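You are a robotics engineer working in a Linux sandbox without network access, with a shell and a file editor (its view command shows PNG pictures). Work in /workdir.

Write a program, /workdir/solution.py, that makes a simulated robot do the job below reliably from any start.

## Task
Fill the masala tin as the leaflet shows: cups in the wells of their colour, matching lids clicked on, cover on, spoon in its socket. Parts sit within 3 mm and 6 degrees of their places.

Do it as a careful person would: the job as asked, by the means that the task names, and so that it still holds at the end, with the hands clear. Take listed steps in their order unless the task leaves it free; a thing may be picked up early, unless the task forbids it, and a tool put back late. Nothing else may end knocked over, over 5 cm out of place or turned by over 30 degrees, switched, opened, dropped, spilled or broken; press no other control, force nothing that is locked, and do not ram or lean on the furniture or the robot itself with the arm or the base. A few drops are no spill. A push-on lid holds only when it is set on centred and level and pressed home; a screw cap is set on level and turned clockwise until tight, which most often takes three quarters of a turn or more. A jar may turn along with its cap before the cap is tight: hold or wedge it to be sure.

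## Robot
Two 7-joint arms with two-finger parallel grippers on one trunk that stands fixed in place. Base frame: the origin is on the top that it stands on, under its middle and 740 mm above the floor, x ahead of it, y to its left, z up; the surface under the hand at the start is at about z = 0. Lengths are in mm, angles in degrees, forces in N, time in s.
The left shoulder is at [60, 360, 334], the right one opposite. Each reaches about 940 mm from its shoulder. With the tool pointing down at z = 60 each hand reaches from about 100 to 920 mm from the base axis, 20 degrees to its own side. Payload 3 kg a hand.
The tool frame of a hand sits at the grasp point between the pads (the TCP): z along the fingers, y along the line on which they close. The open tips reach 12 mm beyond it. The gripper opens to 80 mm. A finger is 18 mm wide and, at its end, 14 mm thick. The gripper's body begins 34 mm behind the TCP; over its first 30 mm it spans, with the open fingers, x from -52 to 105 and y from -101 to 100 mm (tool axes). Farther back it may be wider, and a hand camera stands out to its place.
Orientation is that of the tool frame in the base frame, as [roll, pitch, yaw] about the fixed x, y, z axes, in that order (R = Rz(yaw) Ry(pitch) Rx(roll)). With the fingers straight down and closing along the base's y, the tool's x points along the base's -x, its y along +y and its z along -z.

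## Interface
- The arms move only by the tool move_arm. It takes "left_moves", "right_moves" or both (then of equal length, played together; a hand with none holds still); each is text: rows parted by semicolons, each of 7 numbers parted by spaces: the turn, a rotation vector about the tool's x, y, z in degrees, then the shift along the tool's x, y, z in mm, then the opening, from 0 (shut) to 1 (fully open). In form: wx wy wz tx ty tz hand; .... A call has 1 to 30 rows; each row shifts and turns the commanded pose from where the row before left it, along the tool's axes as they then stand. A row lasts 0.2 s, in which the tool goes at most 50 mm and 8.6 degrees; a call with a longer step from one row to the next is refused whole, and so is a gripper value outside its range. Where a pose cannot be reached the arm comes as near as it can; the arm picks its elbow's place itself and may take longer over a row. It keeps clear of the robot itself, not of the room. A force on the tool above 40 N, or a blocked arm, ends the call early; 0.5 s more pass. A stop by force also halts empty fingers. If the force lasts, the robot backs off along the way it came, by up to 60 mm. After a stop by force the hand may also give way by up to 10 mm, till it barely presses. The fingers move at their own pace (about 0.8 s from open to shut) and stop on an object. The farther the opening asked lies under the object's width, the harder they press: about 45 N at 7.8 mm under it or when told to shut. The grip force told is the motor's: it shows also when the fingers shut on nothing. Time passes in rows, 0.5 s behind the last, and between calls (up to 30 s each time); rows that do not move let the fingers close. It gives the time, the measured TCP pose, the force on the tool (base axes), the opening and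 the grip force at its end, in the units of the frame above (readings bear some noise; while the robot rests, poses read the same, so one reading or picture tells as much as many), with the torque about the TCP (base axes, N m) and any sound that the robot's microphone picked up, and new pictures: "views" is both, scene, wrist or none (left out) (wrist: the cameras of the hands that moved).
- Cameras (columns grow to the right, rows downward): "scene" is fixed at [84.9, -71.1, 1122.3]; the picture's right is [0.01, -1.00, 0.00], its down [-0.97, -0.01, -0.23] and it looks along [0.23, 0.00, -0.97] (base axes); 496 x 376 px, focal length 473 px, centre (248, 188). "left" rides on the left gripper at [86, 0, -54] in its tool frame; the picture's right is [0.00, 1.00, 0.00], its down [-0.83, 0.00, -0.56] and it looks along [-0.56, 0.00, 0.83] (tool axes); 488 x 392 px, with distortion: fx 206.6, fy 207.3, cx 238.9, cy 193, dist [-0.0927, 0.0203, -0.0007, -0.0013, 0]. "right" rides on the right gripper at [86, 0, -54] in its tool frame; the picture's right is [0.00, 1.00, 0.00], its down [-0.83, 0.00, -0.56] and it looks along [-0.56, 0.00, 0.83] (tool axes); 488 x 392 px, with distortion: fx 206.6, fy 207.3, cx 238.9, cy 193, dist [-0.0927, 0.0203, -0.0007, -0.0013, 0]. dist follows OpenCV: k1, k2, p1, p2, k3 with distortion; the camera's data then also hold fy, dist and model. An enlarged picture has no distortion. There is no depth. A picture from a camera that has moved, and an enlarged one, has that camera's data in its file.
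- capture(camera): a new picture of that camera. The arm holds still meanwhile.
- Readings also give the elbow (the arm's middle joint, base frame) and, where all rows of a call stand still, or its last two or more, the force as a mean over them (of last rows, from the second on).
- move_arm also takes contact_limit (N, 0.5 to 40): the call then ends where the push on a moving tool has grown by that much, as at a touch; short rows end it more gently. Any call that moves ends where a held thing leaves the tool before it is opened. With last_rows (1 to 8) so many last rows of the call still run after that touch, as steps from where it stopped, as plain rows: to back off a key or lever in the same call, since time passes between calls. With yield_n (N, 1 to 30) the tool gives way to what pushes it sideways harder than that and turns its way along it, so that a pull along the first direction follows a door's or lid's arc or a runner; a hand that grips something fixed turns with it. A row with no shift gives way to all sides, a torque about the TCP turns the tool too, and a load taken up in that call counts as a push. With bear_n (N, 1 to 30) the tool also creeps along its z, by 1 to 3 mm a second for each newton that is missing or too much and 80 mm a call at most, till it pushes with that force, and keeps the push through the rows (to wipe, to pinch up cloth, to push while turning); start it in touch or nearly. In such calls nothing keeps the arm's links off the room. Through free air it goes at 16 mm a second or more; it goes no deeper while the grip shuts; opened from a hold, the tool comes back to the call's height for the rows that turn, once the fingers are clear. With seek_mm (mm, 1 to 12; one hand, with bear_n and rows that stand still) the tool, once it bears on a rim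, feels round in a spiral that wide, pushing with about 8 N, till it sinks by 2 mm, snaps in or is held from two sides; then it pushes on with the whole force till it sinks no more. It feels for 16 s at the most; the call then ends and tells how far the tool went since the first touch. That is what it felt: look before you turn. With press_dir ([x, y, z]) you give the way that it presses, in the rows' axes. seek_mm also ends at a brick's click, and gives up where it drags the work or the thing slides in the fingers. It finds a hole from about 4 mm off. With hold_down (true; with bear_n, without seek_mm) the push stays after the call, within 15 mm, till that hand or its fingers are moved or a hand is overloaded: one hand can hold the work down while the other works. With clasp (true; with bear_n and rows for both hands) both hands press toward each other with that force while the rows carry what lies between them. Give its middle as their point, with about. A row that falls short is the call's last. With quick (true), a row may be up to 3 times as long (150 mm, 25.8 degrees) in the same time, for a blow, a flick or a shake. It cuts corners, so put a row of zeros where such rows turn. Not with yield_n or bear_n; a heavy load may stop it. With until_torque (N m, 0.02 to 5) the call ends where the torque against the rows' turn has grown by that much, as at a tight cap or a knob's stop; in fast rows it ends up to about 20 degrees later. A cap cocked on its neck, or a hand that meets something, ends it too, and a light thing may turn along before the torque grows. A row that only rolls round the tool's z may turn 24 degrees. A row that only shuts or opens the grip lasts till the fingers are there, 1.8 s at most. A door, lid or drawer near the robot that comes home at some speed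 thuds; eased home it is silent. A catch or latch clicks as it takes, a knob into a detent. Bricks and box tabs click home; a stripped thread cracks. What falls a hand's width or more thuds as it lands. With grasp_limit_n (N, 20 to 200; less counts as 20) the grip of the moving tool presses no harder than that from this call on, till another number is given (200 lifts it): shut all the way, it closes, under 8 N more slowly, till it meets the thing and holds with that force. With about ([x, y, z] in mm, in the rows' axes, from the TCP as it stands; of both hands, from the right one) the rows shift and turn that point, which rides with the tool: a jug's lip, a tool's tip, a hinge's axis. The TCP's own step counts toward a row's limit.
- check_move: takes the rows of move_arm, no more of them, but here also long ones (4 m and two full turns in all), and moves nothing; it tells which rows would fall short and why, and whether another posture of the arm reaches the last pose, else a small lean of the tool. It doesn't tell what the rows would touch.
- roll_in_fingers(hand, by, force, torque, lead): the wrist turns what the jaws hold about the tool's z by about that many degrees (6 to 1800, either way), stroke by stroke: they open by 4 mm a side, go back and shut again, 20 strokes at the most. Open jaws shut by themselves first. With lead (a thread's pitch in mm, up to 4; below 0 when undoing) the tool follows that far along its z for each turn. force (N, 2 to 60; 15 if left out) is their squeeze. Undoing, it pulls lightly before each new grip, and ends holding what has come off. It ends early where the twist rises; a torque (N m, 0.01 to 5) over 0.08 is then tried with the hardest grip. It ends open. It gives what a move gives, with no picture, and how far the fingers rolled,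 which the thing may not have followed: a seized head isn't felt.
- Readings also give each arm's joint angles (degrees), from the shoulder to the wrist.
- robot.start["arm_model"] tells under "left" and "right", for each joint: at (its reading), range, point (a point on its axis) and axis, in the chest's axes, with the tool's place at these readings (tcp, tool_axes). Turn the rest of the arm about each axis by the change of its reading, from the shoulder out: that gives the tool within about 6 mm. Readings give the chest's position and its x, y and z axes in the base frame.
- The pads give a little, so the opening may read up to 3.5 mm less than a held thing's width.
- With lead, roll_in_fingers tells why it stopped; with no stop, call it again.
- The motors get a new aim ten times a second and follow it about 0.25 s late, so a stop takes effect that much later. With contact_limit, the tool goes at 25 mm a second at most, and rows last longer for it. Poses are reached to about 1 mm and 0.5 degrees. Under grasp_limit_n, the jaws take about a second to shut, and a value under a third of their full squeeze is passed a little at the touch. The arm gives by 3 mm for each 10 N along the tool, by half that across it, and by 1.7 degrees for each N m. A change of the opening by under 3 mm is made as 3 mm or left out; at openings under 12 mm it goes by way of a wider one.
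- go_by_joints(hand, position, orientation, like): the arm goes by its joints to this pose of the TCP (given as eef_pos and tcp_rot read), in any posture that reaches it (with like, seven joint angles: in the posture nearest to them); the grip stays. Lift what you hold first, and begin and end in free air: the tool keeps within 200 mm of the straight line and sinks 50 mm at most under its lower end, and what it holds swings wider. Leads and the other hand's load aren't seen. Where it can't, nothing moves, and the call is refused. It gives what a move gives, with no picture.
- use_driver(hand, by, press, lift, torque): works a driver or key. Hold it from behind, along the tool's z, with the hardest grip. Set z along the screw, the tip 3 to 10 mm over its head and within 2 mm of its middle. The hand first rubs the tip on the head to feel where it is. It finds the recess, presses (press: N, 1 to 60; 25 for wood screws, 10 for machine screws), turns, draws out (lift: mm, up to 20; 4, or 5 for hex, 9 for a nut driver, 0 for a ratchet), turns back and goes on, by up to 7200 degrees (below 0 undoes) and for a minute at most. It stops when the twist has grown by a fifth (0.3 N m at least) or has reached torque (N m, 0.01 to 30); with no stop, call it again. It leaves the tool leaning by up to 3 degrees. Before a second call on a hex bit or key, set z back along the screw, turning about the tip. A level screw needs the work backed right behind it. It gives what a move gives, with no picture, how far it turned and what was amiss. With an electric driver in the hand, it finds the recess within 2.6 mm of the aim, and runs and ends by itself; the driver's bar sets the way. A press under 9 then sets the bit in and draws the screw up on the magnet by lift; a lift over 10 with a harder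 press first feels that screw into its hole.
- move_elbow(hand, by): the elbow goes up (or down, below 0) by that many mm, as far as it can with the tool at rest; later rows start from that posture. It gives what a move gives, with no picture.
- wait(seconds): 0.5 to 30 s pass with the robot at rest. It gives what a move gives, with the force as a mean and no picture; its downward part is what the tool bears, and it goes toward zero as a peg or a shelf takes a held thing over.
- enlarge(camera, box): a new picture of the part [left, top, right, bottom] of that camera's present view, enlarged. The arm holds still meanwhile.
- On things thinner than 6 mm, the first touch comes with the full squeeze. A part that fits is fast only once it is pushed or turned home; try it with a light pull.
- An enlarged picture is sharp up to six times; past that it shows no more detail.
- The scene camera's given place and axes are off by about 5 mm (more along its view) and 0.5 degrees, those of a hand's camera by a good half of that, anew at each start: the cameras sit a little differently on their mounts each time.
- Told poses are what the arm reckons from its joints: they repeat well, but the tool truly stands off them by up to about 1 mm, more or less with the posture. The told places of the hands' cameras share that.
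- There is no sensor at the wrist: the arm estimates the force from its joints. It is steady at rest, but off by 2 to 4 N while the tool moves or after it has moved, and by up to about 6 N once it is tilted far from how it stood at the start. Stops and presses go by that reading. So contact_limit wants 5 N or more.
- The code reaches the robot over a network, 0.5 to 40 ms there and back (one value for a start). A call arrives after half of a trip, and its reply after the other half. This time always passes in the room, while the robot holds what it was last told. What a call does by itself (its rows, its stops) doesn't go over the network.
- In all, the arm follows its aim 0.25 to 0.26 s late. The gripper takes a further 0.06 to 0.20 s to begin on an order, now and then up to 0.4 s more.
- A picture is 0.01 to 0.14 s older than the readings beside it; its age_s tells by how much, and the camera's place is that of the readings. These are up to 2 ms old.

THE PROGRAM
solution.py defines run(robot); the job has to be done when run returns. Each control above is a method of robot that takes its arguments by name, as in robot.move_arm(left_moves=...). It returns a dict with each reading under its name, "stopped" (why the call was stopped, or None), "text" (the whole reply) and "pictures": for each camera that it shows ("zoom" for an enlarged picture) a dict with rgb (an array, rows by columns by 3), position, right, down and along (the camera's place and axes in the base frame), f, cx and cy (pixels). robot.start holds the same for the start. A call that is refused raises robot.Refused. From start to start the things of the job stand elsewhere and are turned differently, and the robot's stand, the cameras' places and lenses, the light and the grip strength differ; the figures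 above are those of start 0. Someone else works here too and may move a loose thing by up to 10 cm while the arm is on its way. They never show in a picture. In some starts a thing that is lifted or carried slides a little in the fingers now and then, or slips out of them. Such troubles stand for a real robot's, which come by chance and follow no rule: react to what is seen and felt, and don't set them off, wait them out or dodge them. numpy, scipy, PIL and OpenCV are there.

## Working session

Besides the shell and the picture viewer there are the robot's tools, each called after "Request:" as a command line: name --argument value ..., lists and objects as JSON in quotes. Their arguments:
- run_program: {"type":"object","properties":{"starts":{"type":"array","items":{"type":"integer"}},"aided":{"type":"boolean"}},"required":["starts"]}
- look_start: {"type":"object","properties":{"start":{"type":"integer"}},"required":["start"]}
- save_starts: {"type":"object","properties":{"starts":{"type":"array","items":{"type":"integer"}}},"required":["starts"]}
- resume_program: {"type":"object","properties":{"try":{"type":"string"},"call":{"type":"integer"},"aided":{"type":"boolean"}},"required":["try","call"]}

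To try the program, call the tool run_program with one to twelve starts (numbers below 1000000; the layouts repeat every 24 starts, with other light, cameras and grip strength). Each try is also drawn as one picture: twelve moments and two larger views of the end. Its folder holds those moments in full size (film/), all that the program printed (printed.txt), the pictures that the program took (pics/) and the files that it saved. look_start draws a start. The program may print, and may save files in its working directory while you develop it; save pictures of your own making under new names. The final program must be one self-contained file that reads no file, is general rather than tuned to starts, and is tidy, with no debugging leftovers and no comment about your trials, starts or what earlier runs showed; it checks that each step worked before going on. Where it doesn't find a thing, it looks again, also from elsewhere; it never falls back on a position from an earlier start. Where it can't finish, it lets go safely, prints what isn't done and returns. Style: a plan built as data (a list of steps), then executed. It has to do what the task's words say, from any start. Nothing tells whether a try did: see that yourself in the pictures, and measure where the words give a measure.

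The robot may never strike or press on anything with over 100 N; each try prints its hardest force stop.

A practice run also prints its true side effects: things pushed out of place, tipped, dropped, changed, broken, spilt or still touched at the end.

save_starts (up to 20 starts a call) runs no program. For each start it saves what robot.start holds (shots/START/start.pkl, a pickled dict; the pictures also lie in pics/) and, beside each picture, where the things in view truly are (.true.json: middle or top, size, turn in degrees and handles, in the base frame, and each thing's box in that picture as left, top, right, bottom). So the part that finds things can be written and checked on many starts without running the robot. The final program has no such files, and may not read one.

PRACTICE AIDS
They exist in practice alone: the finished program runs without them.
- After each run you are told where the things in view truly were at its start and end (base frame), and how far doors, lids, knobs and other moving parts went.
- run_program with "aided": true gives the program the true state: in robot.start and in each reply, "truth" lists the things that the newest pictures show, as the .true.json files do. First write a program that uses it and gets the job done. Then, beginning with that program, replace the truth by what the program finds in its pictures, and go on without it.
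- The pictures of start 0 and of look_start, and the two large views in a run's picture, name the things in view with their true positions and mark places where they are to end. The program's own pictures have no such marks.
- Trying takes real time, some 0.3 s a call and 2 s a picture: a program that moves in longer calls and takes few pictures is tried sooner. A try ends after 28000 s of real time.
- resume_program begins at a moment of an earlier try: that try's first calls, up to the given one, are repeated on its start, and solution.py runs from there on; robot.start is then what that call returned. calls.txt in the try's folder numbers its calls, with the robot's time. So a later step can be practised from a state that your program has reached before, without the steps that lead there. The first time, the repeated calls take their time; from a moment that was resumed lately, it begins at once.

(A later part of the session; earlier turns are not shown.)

```bash
cd /workdir; ls; ls dev src; wc -l src/*.py; cat src/00_head.py src/10_kin.py
```

```text
dev
pics
runs
shots
solution.py
src
start0
v
dev:
aid.py
c1.py
c2.py
c3.py
c4.py
c5.py
c6.py
c7.py
d1.py
d2.py
d3.py
d4.py
d5.py
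d6.py
d7.py
d8.py
dbg.py
ds.py
e1.py
e2.py
e3.py
e4.py
e5.py
e6.py
e7.py
e8.py
ed.py
g1.pkl
g1.py
g2.py
g3.py
k1.py
lay.py
lg.sh
m2.py
m3.py
mk.sh
mont.py
mp.py
p1.py
p2.py
p3.py
p4.py
p5.py
p6.py
p7.py
q1.py
q2.py
q3.py
q4.py
q5.py
q6.py
q7.py
t1.py
vb.py
vb2.py
vlib.py
x1.py
x2.py
x3.py
xlib.py

src:
00_head.py
10_kin.py
20_bench.py
30_arm.py
40_plan.py
50_view.py
55_chart.py
60_eyes.py
70_job.py
  110 src/00_head.py
  220 src/10_kin.py
  167 src/20_bench.py
  156 src/30_arm.py
  245 src/40_plan.py
  266 src/50_view.py
   98 src/55_chart.py
  176 src/60_eyes.py
  308 src/70_job.py
 1746 total
"""Fill the masala tin as its leaflet shows: cups, lids, cover, spoon.

The job is the list PLAN at the end of this file.  Each step finds its part with
the hand cameras, plans a clear way for one arm, moves the part and then checks
the result; a step that failed is tried again from what the cameras show then.

Lengths are in mm, angles in degrees.  A pose is (x, y, z, heading, pitch): the
heading is the way the hand's camera looks, and a positive pitch leans the hand
away from its camera's side, so that the camera rises.
"""
from contextlib import contextmanager
from copy import copy, deepcopy
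from dataclasses import dataclass, replace
from itertools import product

import cv2
import numpy as np
from scipy.ndimage import maximum_filter
from scipy.optimize import linear_sum_assignment
from scipy.spatial.transform import Rotation

# ------------------------------------------------------------------ the parts

CUP_RADIUS, CUP_LIP, CUP_HEIGHT = 24.5, 23.2, 42.0
LID_RADIUS, LID_PLUG, LID_TOP, LID_KNOB, LID_HEIGHT = 25.2, 6.0, 10.0, 7.0, 24.0
LID_SEAT = 40.0                      # underside of a lid that is home on a cup in the tin
TIN_RADIUS, TIN_LEDGE = 114.0, 16.0
RIM_RADIUS, RIM_BORE, RIM_TOP = 108.0, 105.0, 30.0
WELL_RING, WELL_RADIUS, WELL_TOP, WELL_FLOOR, LABEL_RADIUS = 69.0, 25.5, 14.0, 4.0, 23.2
SOCKET_ARM, SOCKET_RADIUS, SOCKET_BORE, SOCKET_TOP, SOCKET_FLOOR = 132.0, 10.5, 6.75, 36.0, 4.0
COVER_RADIUS, COVER_WINDOW, COVER_TOP, COVER_KNOB, COVER_HEIGHT = 112.5, 95.5, 60.0, 15.0, 86.0
HANDLE_END, BOWL_MIDDLE, BOWL_END = -40.0, 50.0, 65.0           # along the spoon, from the middle of its handle
HANDLE_RADIUS, BOWL_LENGTH, BOWL_WIDTH, BOWL_RIM = 6.0, 31.0, 23.0, 2.5
TAPER = (HANDLE_END, 2.0, 35.0), (HANDLE_RADIUS, HANDLE_RADIUS, 4.3)
LEAFLET_LEAN, LEAFLET_HEIGHT = 0.58, 270.0      # it recedes by LEAN for each mm of height
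LEAFLET_WIDTH = 420.0
TABLE_BESIDE, WALL_BESIDE, WALL_BEHIND = 560.0, 920.0, 270.0      # safe room from the middle of the leaflet's foot

# Tones (see View) of each spice's paint seen from above, of that paint on a cup's wall, and of the spice itself.
PAINTS = {
    "masala": ((0.42, 0.66, 0.86), (0.09, 0.27, 0.44), (0.10, -0.24, -0.69)),          # white
    "fennel": ((-0.45, 0.23, 0.02), (-0.85, -0.30, -0.62), (-0.11, 0.14, -0.09)),      # green
    "chilli": ((0.30, -0.45, -0.30), (-0.21, -0.90, -0.92), (0.05, -0.69, -0.74)),     # red
    "turmeric": ((0.52, 0.63, -0.17), (0.04, 0.06, -0.88), (0.40, 0.36, -0.90)),       # yellow
    "coriander": ((-0.45, 0.05, 0.75), (-0.94, -0.54, 0.07), (-0.04, 0.02, -0.16)),    # blue
    "cumin": ((-0.66, -0.45, -0.25), (-0.97, -0.92, -0.82), (-0.41, -0.35, -0.45)),    # black
    "mustard": ((-0.13, -0.18, 0.59), (-0.56, -0.71, -0.01), (-0.79, -0.78, -0.65)),   # purple
}
WOOD = (0.15, 0.08, -0.03)

SIDES = ("left", "right")
FULL_OPENING, LOOSE = 80.0, 9.0      # the fingers let go by opening LOOSE wider than a thing


class Trouble(Exception):
    """A step went otherwise than planned; it may be tried again."""


class Refusal(Trouble):
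    """The robot refused a call, and nothing moved."""


def unit(angle):
    """Level unit vector(s) at this bearing."""
    angle = np.radians(angle)
    return np.stack([np.cos(angle), np.sin(angle)], -1)


def bearing(vector):
    return np.degrees(np.arctan2(vector[..., 1], vector[..., 0]))


def wrap(angle):
    return (np.asarray(angle) + 180.0) % 360.0 - 180.0


def length(vector):
    return np.linalg.norm(vector, axis=-1)


def at_height(xy, z):
    xy = np.asarray(xy, float)
    return np.concatenate([xy, np.broadcast_to(z, xy.shape[:-1])[..., None]], -1)


def ring(radius, z, count):
    """Points round a level circle about the origin."""
    return at_height(radius * unit(np.arange(count) * 360.0 / count), z)


WELLS = np.vstack([(0, 0), WELL_RING * unit(np.arange(30, 360, 60))])      # in the tin's axes, with its socket along x


def raised(pose, height):
    return pose + np.multiply.outer(height, [0, 0, 1, 0, 0])


def tool_axes(pose):
    """Rotation matrices (the tool's axes as columns) of poses."""
    heading, pitch = np.radians(pose[..., 3]), np.radians(pose[..., 4])
    ch, sh, cp, sp = np.cos(heading), np.sin(heading), np.cos(pitch), np.sin(pitch)
    return np.stack([np.stack([-ch * cp, -sh * cp, sp], -1),
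                     np.stack([-sh, ch, 0 * ch], -1),
                     np.stack([-ch * sp, -sh * sp, -cp], -1)], -1)


def pose_of(position, axes):
    return np.r_[position, bearing(axes[:2, 1]) - 90, np.degrees(np.arctan2(axes[2, 0], -axes[2, 2]))]


# ------------------------------------------------------ arm model and clearance

BODY_MARGIN, THING_MARGIN, JOINT_MARGIN = 22.0, 2.0, 3.0
FREE_HEIGHT = 104.0                  # a TCP this high passes over all that stands on the table
AMPLE = 25.0                         # more slack than this is no better

# Spheres (x, y, z, radius) that wrap the gripper's body and camera, in tool axes.
PALM = np.array([(0, y, -52, 19) for y in np.linspace(-85, 85, 9)]
                + [(0, y, -78, 25) for y in np.linspace(-77, 77, 5)]
                + [(0, y, -117, 24) for y in (-72, 78)]
                + [(-37, 0, -60, 22), (52, 0, -73, 11), (88, 0, -55, 21)], float)
# The post between the arms: its foot and bracket, then its leaning pole.
POST_FOOT = np.array([(*xy, z, 22) for xy in 34 * unit(np.arange(0, 360, 30)) for z in (5, 28)] + [(0, 0, 60, 32)]
                     + [(x, y, 99, 15) for x in range(-90, 51, 20) for y in (-13, 13)], float)
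POST_POLE = np.array([(-8 - 0.2 * z, 0, z, 24) for z in range(60, 900, 35)], float)
# Styles of posture, as joint angles for a hand straight ahead: elbow up or swivelled, then elbow out or wrist turned in.
PLAIN_STYLES = [(-swivel, 10, swivel, 125, 0, 45, 0) for swivel in (0, -35, 35)]
ODD_STYLES = [np.array(style) * (side, 1, side, 1, side, 1, side) for side in (1, -1)
              for style in ((-60, 75, 65, 160, -80, 100, 60), (-50, 60, 50, 110, -80, 40, 0), (-20, 20, 0, 155, 135, -8, -135))]


def hand_spheres(opening):
    fingers = [(x, side * (opening / 2 + y), z, radius) for side in (-1, 1)
               for x, y, z, radius in ((-3, 7, 5, 7), (3, 7, 5, 7), (0, 9, -7, 10), (0, 15, -24, 13))]
    return np.vstack([PALM, fingers])


def sphere_gap(these, those):
    """Least gap between two sets of spheres, for each case of the batch."""
    a, b = these[..., :3], those[..., :3]
    squared = (a * a).sum(-1)[..., :, None] + (b * b).sum(-1)[..., None, :] - 2 * a @ np.swapaxes(b, -1, -2)
    return (np.sqrt(np.maximum(squared, 0)) - these[..., :, None, 3] - those[..., None, :, 3]).min((-1, -2))


@dataclass
class Leaflet:
    """The standing leaflet, by the middle of its foot edge, that edge's bearing and half its width."""
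    foot: np.ndarray
    along: float
    half: float

    def gap(self, spheres):
        offset = spheres[..., :2] - self.foot
        z = spheres[..., 2]
        before = (LEAFLET_LEAN * z - offset @ unit(self.along - 90)) / np.hypot(1, LEAFLET_LEAN)
        beside = np.abs(offset @ unit(self.along)) - self.half
        apart = np.stack([before, beside, z - LEAFLET_HEIGHT], -1)
        return length(np.maximum(apart, 0)) + np.minimum(apart.max(-1), 0) - spheres[..., 3]


@dataclass
class Room:
    """What a moving arm has to keep clear of."""
    robot: np.ndarray                # spheres of the other arm and the pole
    columns: np.ndarray              # upright tubes on the table: x, y, bore, radius, top
    leaflet: Leaflet
    margin: float = BODY_MARGIN      # to keep from the robot itself

    def gap(self, spheres):
        """Least gap from the spheres to the things in the room, for each case of the batch."""
        offset = spheres[..., :2] - self.leaflet.foot
        walls = np.minimum(WALL_BEHIND - offset[..., 0], WALL_BESIDE - np.abs(offset[..., 1])) - spheres[..., 3]
        gaps = [walls.min(-1), self.leaflet.gap(spheres).min(-1), sphere_gap(spheres, POST_FOOT)]
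        if len(self.columns):
            x, y, bore, radius, top = self.columns.T
            away = np.hypot(spheres[..., 0, None] - x, spheres[..., 1, None] - y)
            beside = np.maximum(np.maximum(away - radius, bore - away), 0)
            above = np.maximum(spheres[..., 2, None] - top, 0)
            gaps.append((np.hypot(beside, above) - spheres[..., 3, None]).min((-1, -2)))
        return np.min(gaps, 0)


class Chain:
    """One arm's kinematics and shape, for batches of joint angles."""

    def __init__(self, model, chest):
        self.at, self.limits = np.array(model["at"]), np.array(model["range"])
        self.points = np.array(model["point"]) + chest
        self.axes = np.array(model["axis"])
        self.axes /= length(self.axes)[:, None]
        self.cross = np.cross(np.eye(3), self.axes[:, None])
        self.tool = np.eye(4)
        self.tool[:3, :3] = Rotation.from_matrix(np.array(model["tool_axes"]).T).as_matrix()
        self.tool[:3, 3] = np.array(model["tcp"]) + chest
        self.base = self.points[0, :2]
        self.sense = np.sign(self.axes[0, 2])

        shoulder, _, upper, elbow, wrist, _, flange = self.points
        up = -self.tool[:3, 2]
        fore = self.axes[4] * np.sign(self.axes[4] @ (elbow - wrist))
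        parts = {
            "base": [(-1, at_height(self.base, z), r) for z, r in ((30, 82), (85, 81), (140, 75), (200, 70), (260, 72))]
                    + [(-1, at_height(self.base + (x, y), 5), 52) for x in (-105, -50) for y in (-45, 45)]
                    + [(0, shoulder + s * self.axes[1], 68) for s in (-58, 0, 58)],
            "upper": [(2, shoulder + t * (upper - shoulder), 62) for t in (0.3, 0.55, 0.8)],
            "elbow": [(3, elbow + s * self.axes[3], 64) for s in (-50, 50)] + [(4, wrist + d * fore, 60) for d in (310, 240)],
            "wrist": [(4, wrist + d * fore + s * self.axes[5], r) for d, s, r in ((160, 60, 42), (80, 75, 38), (0, 70, 50))]
                     + [(5, wrist, 55)] + [(5, flange + d * up, 46) for d in (160, 100, 40)],
        }
        flat = [(name, *sphere) for name, spheres in parts.items() for sphere in spheres]
        self.part = np.array([name for name, *_ in flat])
        self.link = np.array([link for _, link, _, _ in flat])
        self.centres = np.array([np.r_[centre, 1] for _, _, centre, _ in flat])
        self.radii = np.array([radius for *_, radius in flat], float)

    def links(self, joints):
        """Each link's displacement from the model's posture, then the fixed base's."""
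        angle = np.radians(joints - self.at)[..., None, None]
        turn = np.eye(3) + np.sin(angle) * self.cross + (1 - np.cos(angle)) * (self.cross @ self.cross)
        moves = np.tile(np.eye(4), (len(joints), 8, 1, 1))
        moves[:, :7, :3, :3] = turn
        moves[:, :7, :3, 3] = self.points - (turn @ self.points[..., None])[..., 0]
        for i in range(1, 7):
            moves[:, i] = moves[:, i - 1] @ moves[:, i]
        return moves

    def forward(self, joints):
        return self.links(joints)[:, 6] @ self.tool

    def solve(self, joints, poses, rounds):
        """Least joint motion toward the poses; also tells where they were reached."""
        wanted = tool_axes(poses)
        for i in range(rounds + 1):
            moves = self.links(joints)[:, :7]
            tool = moves[:, 6] @ self.tool
            shift = (poses[:, :3] - tool[:, :3, 3]) / 300
            turn = np.cross(tool[:, :3, :3], wanted, axis=1).sum(-1) / 2
            error = np.hstack([shift, turn])
            if i == rounds or np.abs(error).max() < 1e-3:
                break
            axes = (moves[..., :3, :3] @ self.axes[..., None])[..., 0]
            points = (moves[..., :3, :3] @ self.points[..., None])[..., 0] + moves[..., :3, 3]
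            rates = np.concatenate([np.cross(axes, tool[:, None, :3, 3] - points) / 300, axes], -1)
            weights = np.linalg.solve(np.swapaxes(rates, 1, 2) @ rates + 1e-3 * np.eye(6), error[..., None])
            step = np.degrees(rates @ weights)[..., 0]
            step *= np.minimum(1, 25 / (np.abs(step).max(1, keepdims=True) + 1e-9))
            joints = np.clip(joints + step, *self.limits.T)
        facing = (tool[:, :3, :3] * wanted).sum((1, 2)) > 2
        return joints, facing & (length(error) < 0.012)

    def postures(self, poses, styles):
        """Postures in these styles that reach the poses, and which pose each is for."""
        which = np.repeat(np.arange(len(poses)), len(styles))
        swing, middle = bearing(poses[which, :2] - self.base), self.limits[6].mean()
        seeds = np.tile(np.array(styles, float), (len(poses), 1))
        seeds[:, 0] += self.sense * swing
        seeds[:, 6] = wrap(seeds[:, 6] + self.sense * (swing - poses[which, 3]) - middle) + middle
        joints, reached = self.solve(np.clip(seeds, *self.limits.T), poses[which], 25)
        return joints[reached], which[reached]

    def spheres(self, joints, opening, load=None):
        """Spheres of the arm's links, and of the hand with what it holds."""
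        moves = self.links(joints)
        arm = (moves[:, self.link] @ self.centres[..., None])[..., 0]
        arm[..., 3] = self.radii
        local = hand_spheres(opening)
        local = np.broadcast_to(local, (len(joints), *local.shape))
        if load is not None:
            local = np.concatenate([local, np.broadcast_to(load, (len(joints), *load.shape[-2:]))], 1)
        tool = moves[:, 6] @ self.tool
        centres = local[..., :3] @ np.swapaxes(tool[:, :3, :3], 1, 2) + tool[:, None, :3, 3]
        return arm, np.concatenate([centres, local[..., 3:]], -1)

    def slack(self, joints, room, opening, load=None):
        """How much room these postures leave, in mm or the like; below zero they won't do."""
        arm, hand = self.spheres(joints, opening, load)
        own, bare = arm[:, np.isin(self.part, ("base", "upper"))], hand[:, :len(hand_spheres(opening))]
        outer = np.concatenate([arm[:, self.part == "wrist"], bare], 1)
        limbs = arm[:, self.part != "base"]
        palm = hand[:, :len(PALM)]
        body = np.minimum(sphere_gap(outer, own), sphere_gap(np.concatenate([limbs, bare], 1), room.robot))
        body = np.minimum(body, sphere_gap(palm, arm[:, self.part == "elbow"]))
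        things = np.minimum(room.gap(hand), room.gap(limbs) - 15)
        things = np.minimum(things, (palm[..., 2] - palm[..., 3]).min(1))
        things = np.minimum(things, (limbs[..., 2] - limbs[..., 3]).min(1) - 15)
        if load is not None:
            held = hand[:, bare.shape[1]:]
            things = np.minimum(things, np.minimum(sphere_gap(held, own), sphere_gap(held, room.robot)) + 8)
        ends = np.minimum(joints - self.limits[:, 0], self.limits[:, 1] - joints).min(1)
        ends = np.minimum(ends, joints[:, 3] - 35)
        return np.min([body - room.margin, 2.5 * (things - THING_MARGIN), 2.5 * (ends - JOINT_MARGIN)], 0).clip(None, AMPLE)

    def sweep(self, joints, ways, room, opening, load=None):
        """Follow a batch of ways (rows of poses) from these postures: the last postures and the least slack."""
        joints = np.array(np.broadcast_to(joints, (len(ways), 7)))
        least = np.full(len(ways), AMPLE)
        if load is not None:
            load = np.broadcast_to(load, (len(ways), *load.shape[-2:]))
        for leg in range(1, ways.shape[1]):
            start, change = ways[:, leg - 1], ways[:, leg] - ways[:, leg - 1]
            steps = int(max(length(change[:, :3]).max() / 30, length(change[:, 3:]).max() / 12)) + 1
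            for share in np.arange(1, steps + 1) / steps:
                live = np.flatnonzero(least > -AMPLE)
                if len(live):
                    joints[live], reached = self.solve(joints[live], (start + share * change)[live], 4)
                    slack = self.slack(joints[live], room, opening, None if load is None else load[live])
                    least[live] = np.minimum(least[live], np.where(reached, slack, -np.inf))
        return joints, least

    def swing(self, starts, ends, room, opening):
        """Least slack of moves by the joints; the tool also has to stay above all that stands on the table."""
        starts, ends = np.broadcast_arrays(np.atleast_2d(starts), np.atleast_2d(ends))
        floor = np.minimum(self.forward(starts)[:, 2, 3], FREE_HEIGHT) - 12
        least = np.full(len(starts), AMPLE)
        for share in np.linspace(0, 1, int(np.abs(ends - starts).max() / 6) + 3)[1:]:
            live = np.flatnonzero(least > -AMPLE)
            if len(live):
                joints = (starts + share * (ends - starts))[live]
                aloft = 2.5 * (self.forward(joints)[:, 2, 3] - floor[live])
                least[live] = np.min([least[live], self.slack(joints, room, opening), aloft], 0)
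        return least

    def is_direct(self, start, end):
        """Moved by the joints, the tool stays near the straight line and hardly sinks."""
        tool = self.forward(np.linspace(start, end, 25))[:, :3, 3]
        offset, line = tool - tool[0], tool[-1] - tool[0]
        along = np.clip(offset @ line / (line @ line + 1e-9), 0, 1)
        return length(offset - np.outer(along, line)).max() < 170 and tool[:, 2].min() > tool[[0, -1], 2].min() - 35
```

```bash
cd /workdir; cat src/20_bench.py src/30_arm.py
```

```text
# ------------------------------------------------------------ what lies where

@dataclass(frozen=True)
class Kind:
    """How a kind of thing stands in the way, and how it is handled."""
    columns: tuple                   # upright tubes: distance along its heading, bore, radius, top
    grip: tuple = ()                 # where the TCP takes it, in its own axes
    width: float = 0.0               # what the fingers read on it
    opening: float = 0.0             # the opening that goes round it
    heights: tuple = ()              # heights to carry it at, the lowest first
    entry: float = 0.0               # how far it sinks into its seat
    zoom: float = 2.0                # how much a close look at it is enlarged


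KINDS = {
    "tin": Kind(((0, RIM_BORE, TIN_RADIUS, RIM_TOP), (0, 0, RIM_BORE, WELL_TOP), (SOCKET_ARM, 0, SOCKET_RADIUS, SOCKET_TOP))),
    "cup": Kind(((0, 0, CUP_RADIUS, CUP_HEIGHT),), (0, 0, 32), 49.1, 64, (58, 78, 104), 10, 3),
    "lid": Kind(((0, 0, LID_RADIUS, LID_TOP), (0, 0, LID_KNOB, LID_HEIGHT)), (0, 0, 24), 13.2, 36, (76, 104), 7, 3),
    "cover": Kind(((0, 0, COVER_RADIUS, COVER_TOP), (0, 0, COVER_KNOB, COVER_HEIGHT)), (0, 0, 77), 28.8, 56, (78, 110), 15, 1.5),
    "spoon": Kind(tuple((a, 0, 8, 6) for a in range(-35, 35, 13)) + ((50, 0, 16, 8),), (0, 0, 8), 11.5, 46, (70, 100, 140), 32),
}


def thing_axes(place):
    """A thing's place is given like a pose, with its z axis up at no pitch."""
    return tool_axes(place) * (-1, 1, -1)


@dataclass(eq=False)
class Thing:
    kind: str
    spice: str = ""
    place: np.ndarray = None         # middle of its underside (the spoon's: of its handle); None if not known
    home: bool = False               # it sits where it belongs, and moves with the tin
    lost: bool = True                # it has to be looked for before its place can be trusted

    @property
    def name(self):
        return f"{self.spice} {self.kind}".strip()

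    @property
    def middle(self):
        return self.place[:3] + thing_axes(self.place) @ KINDS[self.kind].grip

    def facing(self, headings):
        """The places that it counts as having when taken at these headings; of a slant, the part along each is kept."""
        places = turned(self.place, headings)
        places[:, 4] *= unit(places[:, 3] - self.place[3])[:, 0]
        places[:, :3] = self.middle - thing_axes(places) @ KINDS[self.kind].grip
        return places

    def columns(self):
        axes = thing_axes(self.place)
        return [(*(self.place[:2] + axes[:2] @ (along, 0, top / 2)), bore, radius,
                 self.place[2] + axes[2] @ (along, 0, top) + radius * abs(axes[2, 0]))
                for along, bore, radius, top in KINDS[self.kind].columns]

    def tubes(self):
        """Its columns as far as they hide other things (x, y, bore, radius, bottom, top); the cover's top is glass."""
        return [(x, y, COVER_WINDOW if radius == COVER_RADIUS else bore, radius, self.place[2], top)
                for x, y, bore, radius, top in self.columns()]

    def spheres(self):
        """Spheres round its outline, in its own axes."""
        if self.kind == "spoon":
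            return np.array([(along, 0, 0, radius) for along, _, radius, _ in KINDS["spoon"].columns], float)
        _, _, radius, top = KINDS[self.kind].columns[0]
        centres = np.vstack([ring(radius - 6, z, 8 + int(radius / 4)) for z in {6, max(6, top - 6)}])
        return np.column_stack([centres, np.full(len(centres), 7.0)])


@dataclass
class Hold:
    """Where the hand is on a thing: the TCP in the thing's axes, and the hand's turn and lean against it."""
    offset: np.ndarray
    turn: float = 0.0
    lean: float = 0.0

    @classmethod
    def between(cls, place, pose):
        return cls((pose[:3] - place[:3]) @ thing_axes(place), *(pose[3:] - place[3:]))

    def hand(self, places):
        """The hand's poses that bring the thing to these places."""
        return np.concatenate([places[..., :3] + thing_axes(places) @ self.offset,
                               places[..., 3:] + (self.turn, self.lean)], -1)

    def place(self, pose):
        """The thing's place with the hand at this pose."""
        place = pose - (0, 0, 0, self.turn, self.lean)
        place[:3] -= thing_axes(place) @ self.offset
        return place

    def load(self, thing):
        """The thing's spheres in tool axes."""
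        spheres = thing.spheres()
        spheres[:, :3] = (spheres[:, :3] - self.offset) @ tool_axes(np.array([0, 0, 0, self.turn, self.lean]))
        return spheres


def turned(place, headings):
    """The place at each of these headings."""
    places = np.tile(np.asarray(place, float), (len(headings), 1))
    places[:, 3] = headings
    return places


class Bench:
    """All that is known of the table."""

    def __init__(self):
        things = [Thing(kind) for kind in ("tin", "cover", "spoon")]
        things += [Thing(kind, spice) for kind in ("cup", "lid") for spice in PAINTS]
        self.things = {thing.name: thing for thing in things}
        self.tin = self.things["tin"]
        self.wells = {}              # the middle of each spice's well, in the tin's axes
        self.leaflet = Leaflet(np.array([570.0, 0.0]), 90.0, 2000.0)    # until it is seen: all across the far side

    def known(self, *without):
        return [thing for thing in self.things.values() if thing.place is not None and thing not in without]

    def trusted(self, *without):
        return [thing for thing in self.known(*without) if not (self.tin if thing.home else thing).lost]

    def lost(self):
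        return [thing for thing in self.things.values() if thing.lost]

    def columns(self, *without):
        return np.array([column for thing in self.known(*without) for column in thing.columns()]).reshape(-1, 5)

    def tubes(self, *without):
        return [tube for thing in self.trusted(*without) for tube in thing.tubes()]

    def home(self, thing):
        """The place where the thing belongs."""
        centre, heading = self.tin.place[:2], self.tin.place[3]
        if thing.kind == "spoon":
            return np.r_[centre + SOCKET_ARM * unit(heading), SOCKET_FLOOR - HANDLE_END, heading, -90]
        if thing.spice:
            centre = centre + thing_axes(self.tin.place)[:2, :2] @ self.wells[thing.spice]
        return np.r_[centre, {"cup": WELL_FLOOR, "lid": LID_SEAT, "cover": TIN_LEDGE}[thing.kind], heading, 0]

    def without(self, thing):
        bench = copy(self)
        bench.things = {name: other for name, other in self.things.items() if other is not thing}
        return bench

    def finished(self):
        """A bench on which only the spoon is still to be put away."""
        bench = Bench()
        bench.leaflet, bench.things["cover"].home = self.leaflet, True
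        bench.put(bench.tin, self.tin.place)
        return bench

    def with_tin(self, place):
        bench = deepcopy(self)
        bench.put(bench.tin, place)
        return bench

    def put(self, thing, place):
        """Note a thing's place; what the tin holds goes with it."""
        thing.place, thing.lost = place, False
        for part in self.things.values():
            if part.home:
                part.place = self.home(part)


# -------------------------------------------------------------------- one arm

ROW_SHIFT, ROW_TURN, MOST_ROWS = 45.0, 7.5, 30


class Arm:
    """An arm's readings, the pose that it was last told, and its moves."""

    def __init__(self, robot, side):
        self.robot, self.side = robot, side
        self.chain = Chain(robot.start["arm_model"][side], np.array(robot.start["chest position"]))
        self.mount = np.zeros(3)     # how its camera truly sits against its told place
        self.opening = FULL_OPENING
        self.held = self.hold = self.held_width = None
        self.snapped = False
        self.way_out = None          # while the hand is down among the things: where it goes back to
        self.pose = np.zeros(5)
        self.read(robot.start)
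        self.take_stock()

    def read(self, reply):
        self.joints = np.array(reply[f"{self.side}_joint angles"])
        self.width = reply[f"{self.side}_gripper_width"]
        self.force = np.array(reply[f"{self.side}_contact_force"])
        self.axes = Rotation.from_euler("xyz", reply[f"{self.side}_tcp_rot"], degrees=True).as_matrix()
        self.measured = self.unwound(pose_of(reply[f"{self.side}_eef_pos"], self.axes))

    def take_stock(self):
        """After a stop the next rows begin where the arm stands."""
        self.pose, self.told_axes = self.measured.copy(), self.axes

    def call(self, control, **arguments):
        try:
            reply = getattr(self.robot, control)(**arguments)
        except self.robot.Refused as refusal:
            raise Refusal(f"the {self.side} arm refused: {refusal}") from refusal
        if f"{self.side}_eef_pos" in reply:
            self.read(reply)
        self.snapped |= "heard: snap" in reply["text"]
        return reply

    def unwound(self, poses):
        """The poses with whole turns added, so that the first has about the hand's heading."""
        return poses + (0, 0, 0, 360 * np.round((self.pose[3] - np.atleast_2d(poses)[0, 3]) / 360), 0)

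    def rows(self, way, shift, turn):
        """Rows from the told pose through the poses of the way, with the pose after each."""
        askew = Rotation.from_matrix(tool_axes(self.pose).T @ self.told_axes).as_rotvec(degrees=True)
        squaring = np.linspace(1, 0, int(length(askew) / turn + 0.9) + 1)
        poses = [self.pose] * len(squaring)
        for goal in way:
            change = goal - poses[-1]
            count = int(max(length(change[:3]) / shift, np.abs(change[3:]).sum() / turn)) + 1
            poses += list(poses[-1] + np.outer(np.arange(1, count + 1) / count, change))
        poses = np.array(poses)
        axes = tool_axes(poses)
        axes[:len(squaring)] = axes[0] @ Rotation.from_rotvec(np.outer(squaring, askew), degrees=True).as_matrix()
        turns = Rotation.from_matrix(np.swapaxes(axes[:-1], 1, 2) @ axes[1:]).as_rotvec(degrees=True)
        shifts = np.einsum("ni,nij->nj", np.diff(poses[:, :3], axis=0), axes[:-1])
        rows = np.column_stack([turns, shifts, np.full(len(turns), self.opening / FULL_OPENING)])
        return [" ".join(f"{value:.3f}" for value in row) for row in rows], poses[1:]

    def in_reach(self, way):
        rows, _ = self.rows(way, 400, 60)
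        return "every row is in reach" in self.call("check_move", **{f"{self.side}_moves": ";".join(rows)})["text"]

    def slide(self, *way, shift=ROW_SHIFT, touch=None):
        """Go straight through these poses. With touch (N) it ends at a contact, and tells whether it did."""
        rows, poses = self.rows(way, shift, ROW_TURN)
        options = {} if touch is None else {"contact_limit": touch}
        for first in range(0, len(rows), MOST_ROWS):
            start, self.pose = self.pose, poses[first:first + MOST_ROWS][-1]
            self.told_axes = tool_axes(self.pose)
            reply = self.call("move_arm", **{f"{self.side}_moves": ";".join(rows[first:first + MOST_ROWS])}, **options)
            held_up = reply["stopped"] or (length(self.measured - self.pose) > 5 and "out of reach")
            if "on the row's line" in reply["text"]:
                leg = self.pose - start
                self.pose = start + leg * ((self.measured - start)[:3] @ leg[:3]) / (leg[:3] @ leg[:3])
            elif held_up:
                self.take_stock()
            self.check_grip()
            if reply["stopped"] and touch is not None:
                return True
            if held_up:
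                raise Trouble(f"the {self.side} arm was held up: {held_up}")
        return False

    def withdraw(self):
        if self.way_out is not None:
            self.slide(self.way_out, shift=20)
            self.way_out = None

    def swing(self, goal):
        """Go to this posture by the joints, in as few calls as the robot takes; where it takes none, slide."""
        path = list(np.linspace(self.joints, goal, int(np.abs(goal - self.joints).max() / 12) + 2)[1:])
        while path:
            count = len(path)
            while count and not (self.chain.is_direct(self.joints, path[count - 1]) and self.go_by_joints(path[count - 1])):
                count = count * 2 // 3
            if not count:
                tool = self.chain.forward(path[0][None])[0]
                self.slide(self.unwound(pose_of(tool[:3, 3], tool[:3, :3])))
            del path[:count or 1]

    def go_by_joints(self, joints):
        tool = self.chain.forward(joints[None])[0]
        try:
            reply = self.call("go_by_joints", hand=self.side, position=tool[:3, 3].tolist(), like=joints.tolist(),
                              orientation=Rotation.from_matrix(tool[:3, :3]).as_euler("xyz", degrees=True).tolist())
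        except Refusal:
            return False
        self.take_stock()
        if reply["stopped"] or length(self.measured[:3] - tool[:3, 3]) > 6:
            raise Trouble(f"the {self.side} arm was held up: {reply['stopped'] or 'out of reach'}")
        return True

    def fingers(self, opening):
        if opening != self.opening:
            self.opening = opening
            self.call("move_arm", **{f"{self.side}_moves": f"0 0 0 0 0 0 {opening / FULL_OPENING:.3f}"})

    def grip(self, thing, place, width):
        """Shut the fingers on the thing at this place; tells whether they met something of its width."""
        opening = self.opening
        self.fingers(0)
        if abs(self.width - width) > 3:
            self.fingers(opening)
            return False
        self.held, self.hold, self.held_width, self.way_out = thing, Hold.between(place, self.measured), self.width, None
        self.hold.offset[1] = 0
        return True

    @property
    def slipped(self):
        return self.held is not None and abs(self.width - self.held_width) > 5

    def check_grip(self):
        if self.slipped:
            raise Trouble(f"the {self.held.name} slipped")

    def press(self, force, seek=None):
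        """Push straight down, feeling round for the seat if seek (mm) is given, and ease off."""
        def bear(force, rows, **options):
            options[f"{self.side}_moves"] = ";".join([f"0 0 0 0 0 0 {self.opening / FULL_OPENING:.3f}"] * rows)
            self.call("move_arm", bear_n=force, press_dir=(-self.told_axes[2]).tolist(), **options)

        if seek:
            bear(force, 2, seek_mm=seek)
        else:
            bear(force, 10)
        if self.force[2] > 6:
            bear(2, 4)
        self.take_stock()
        self.check_grip()
```

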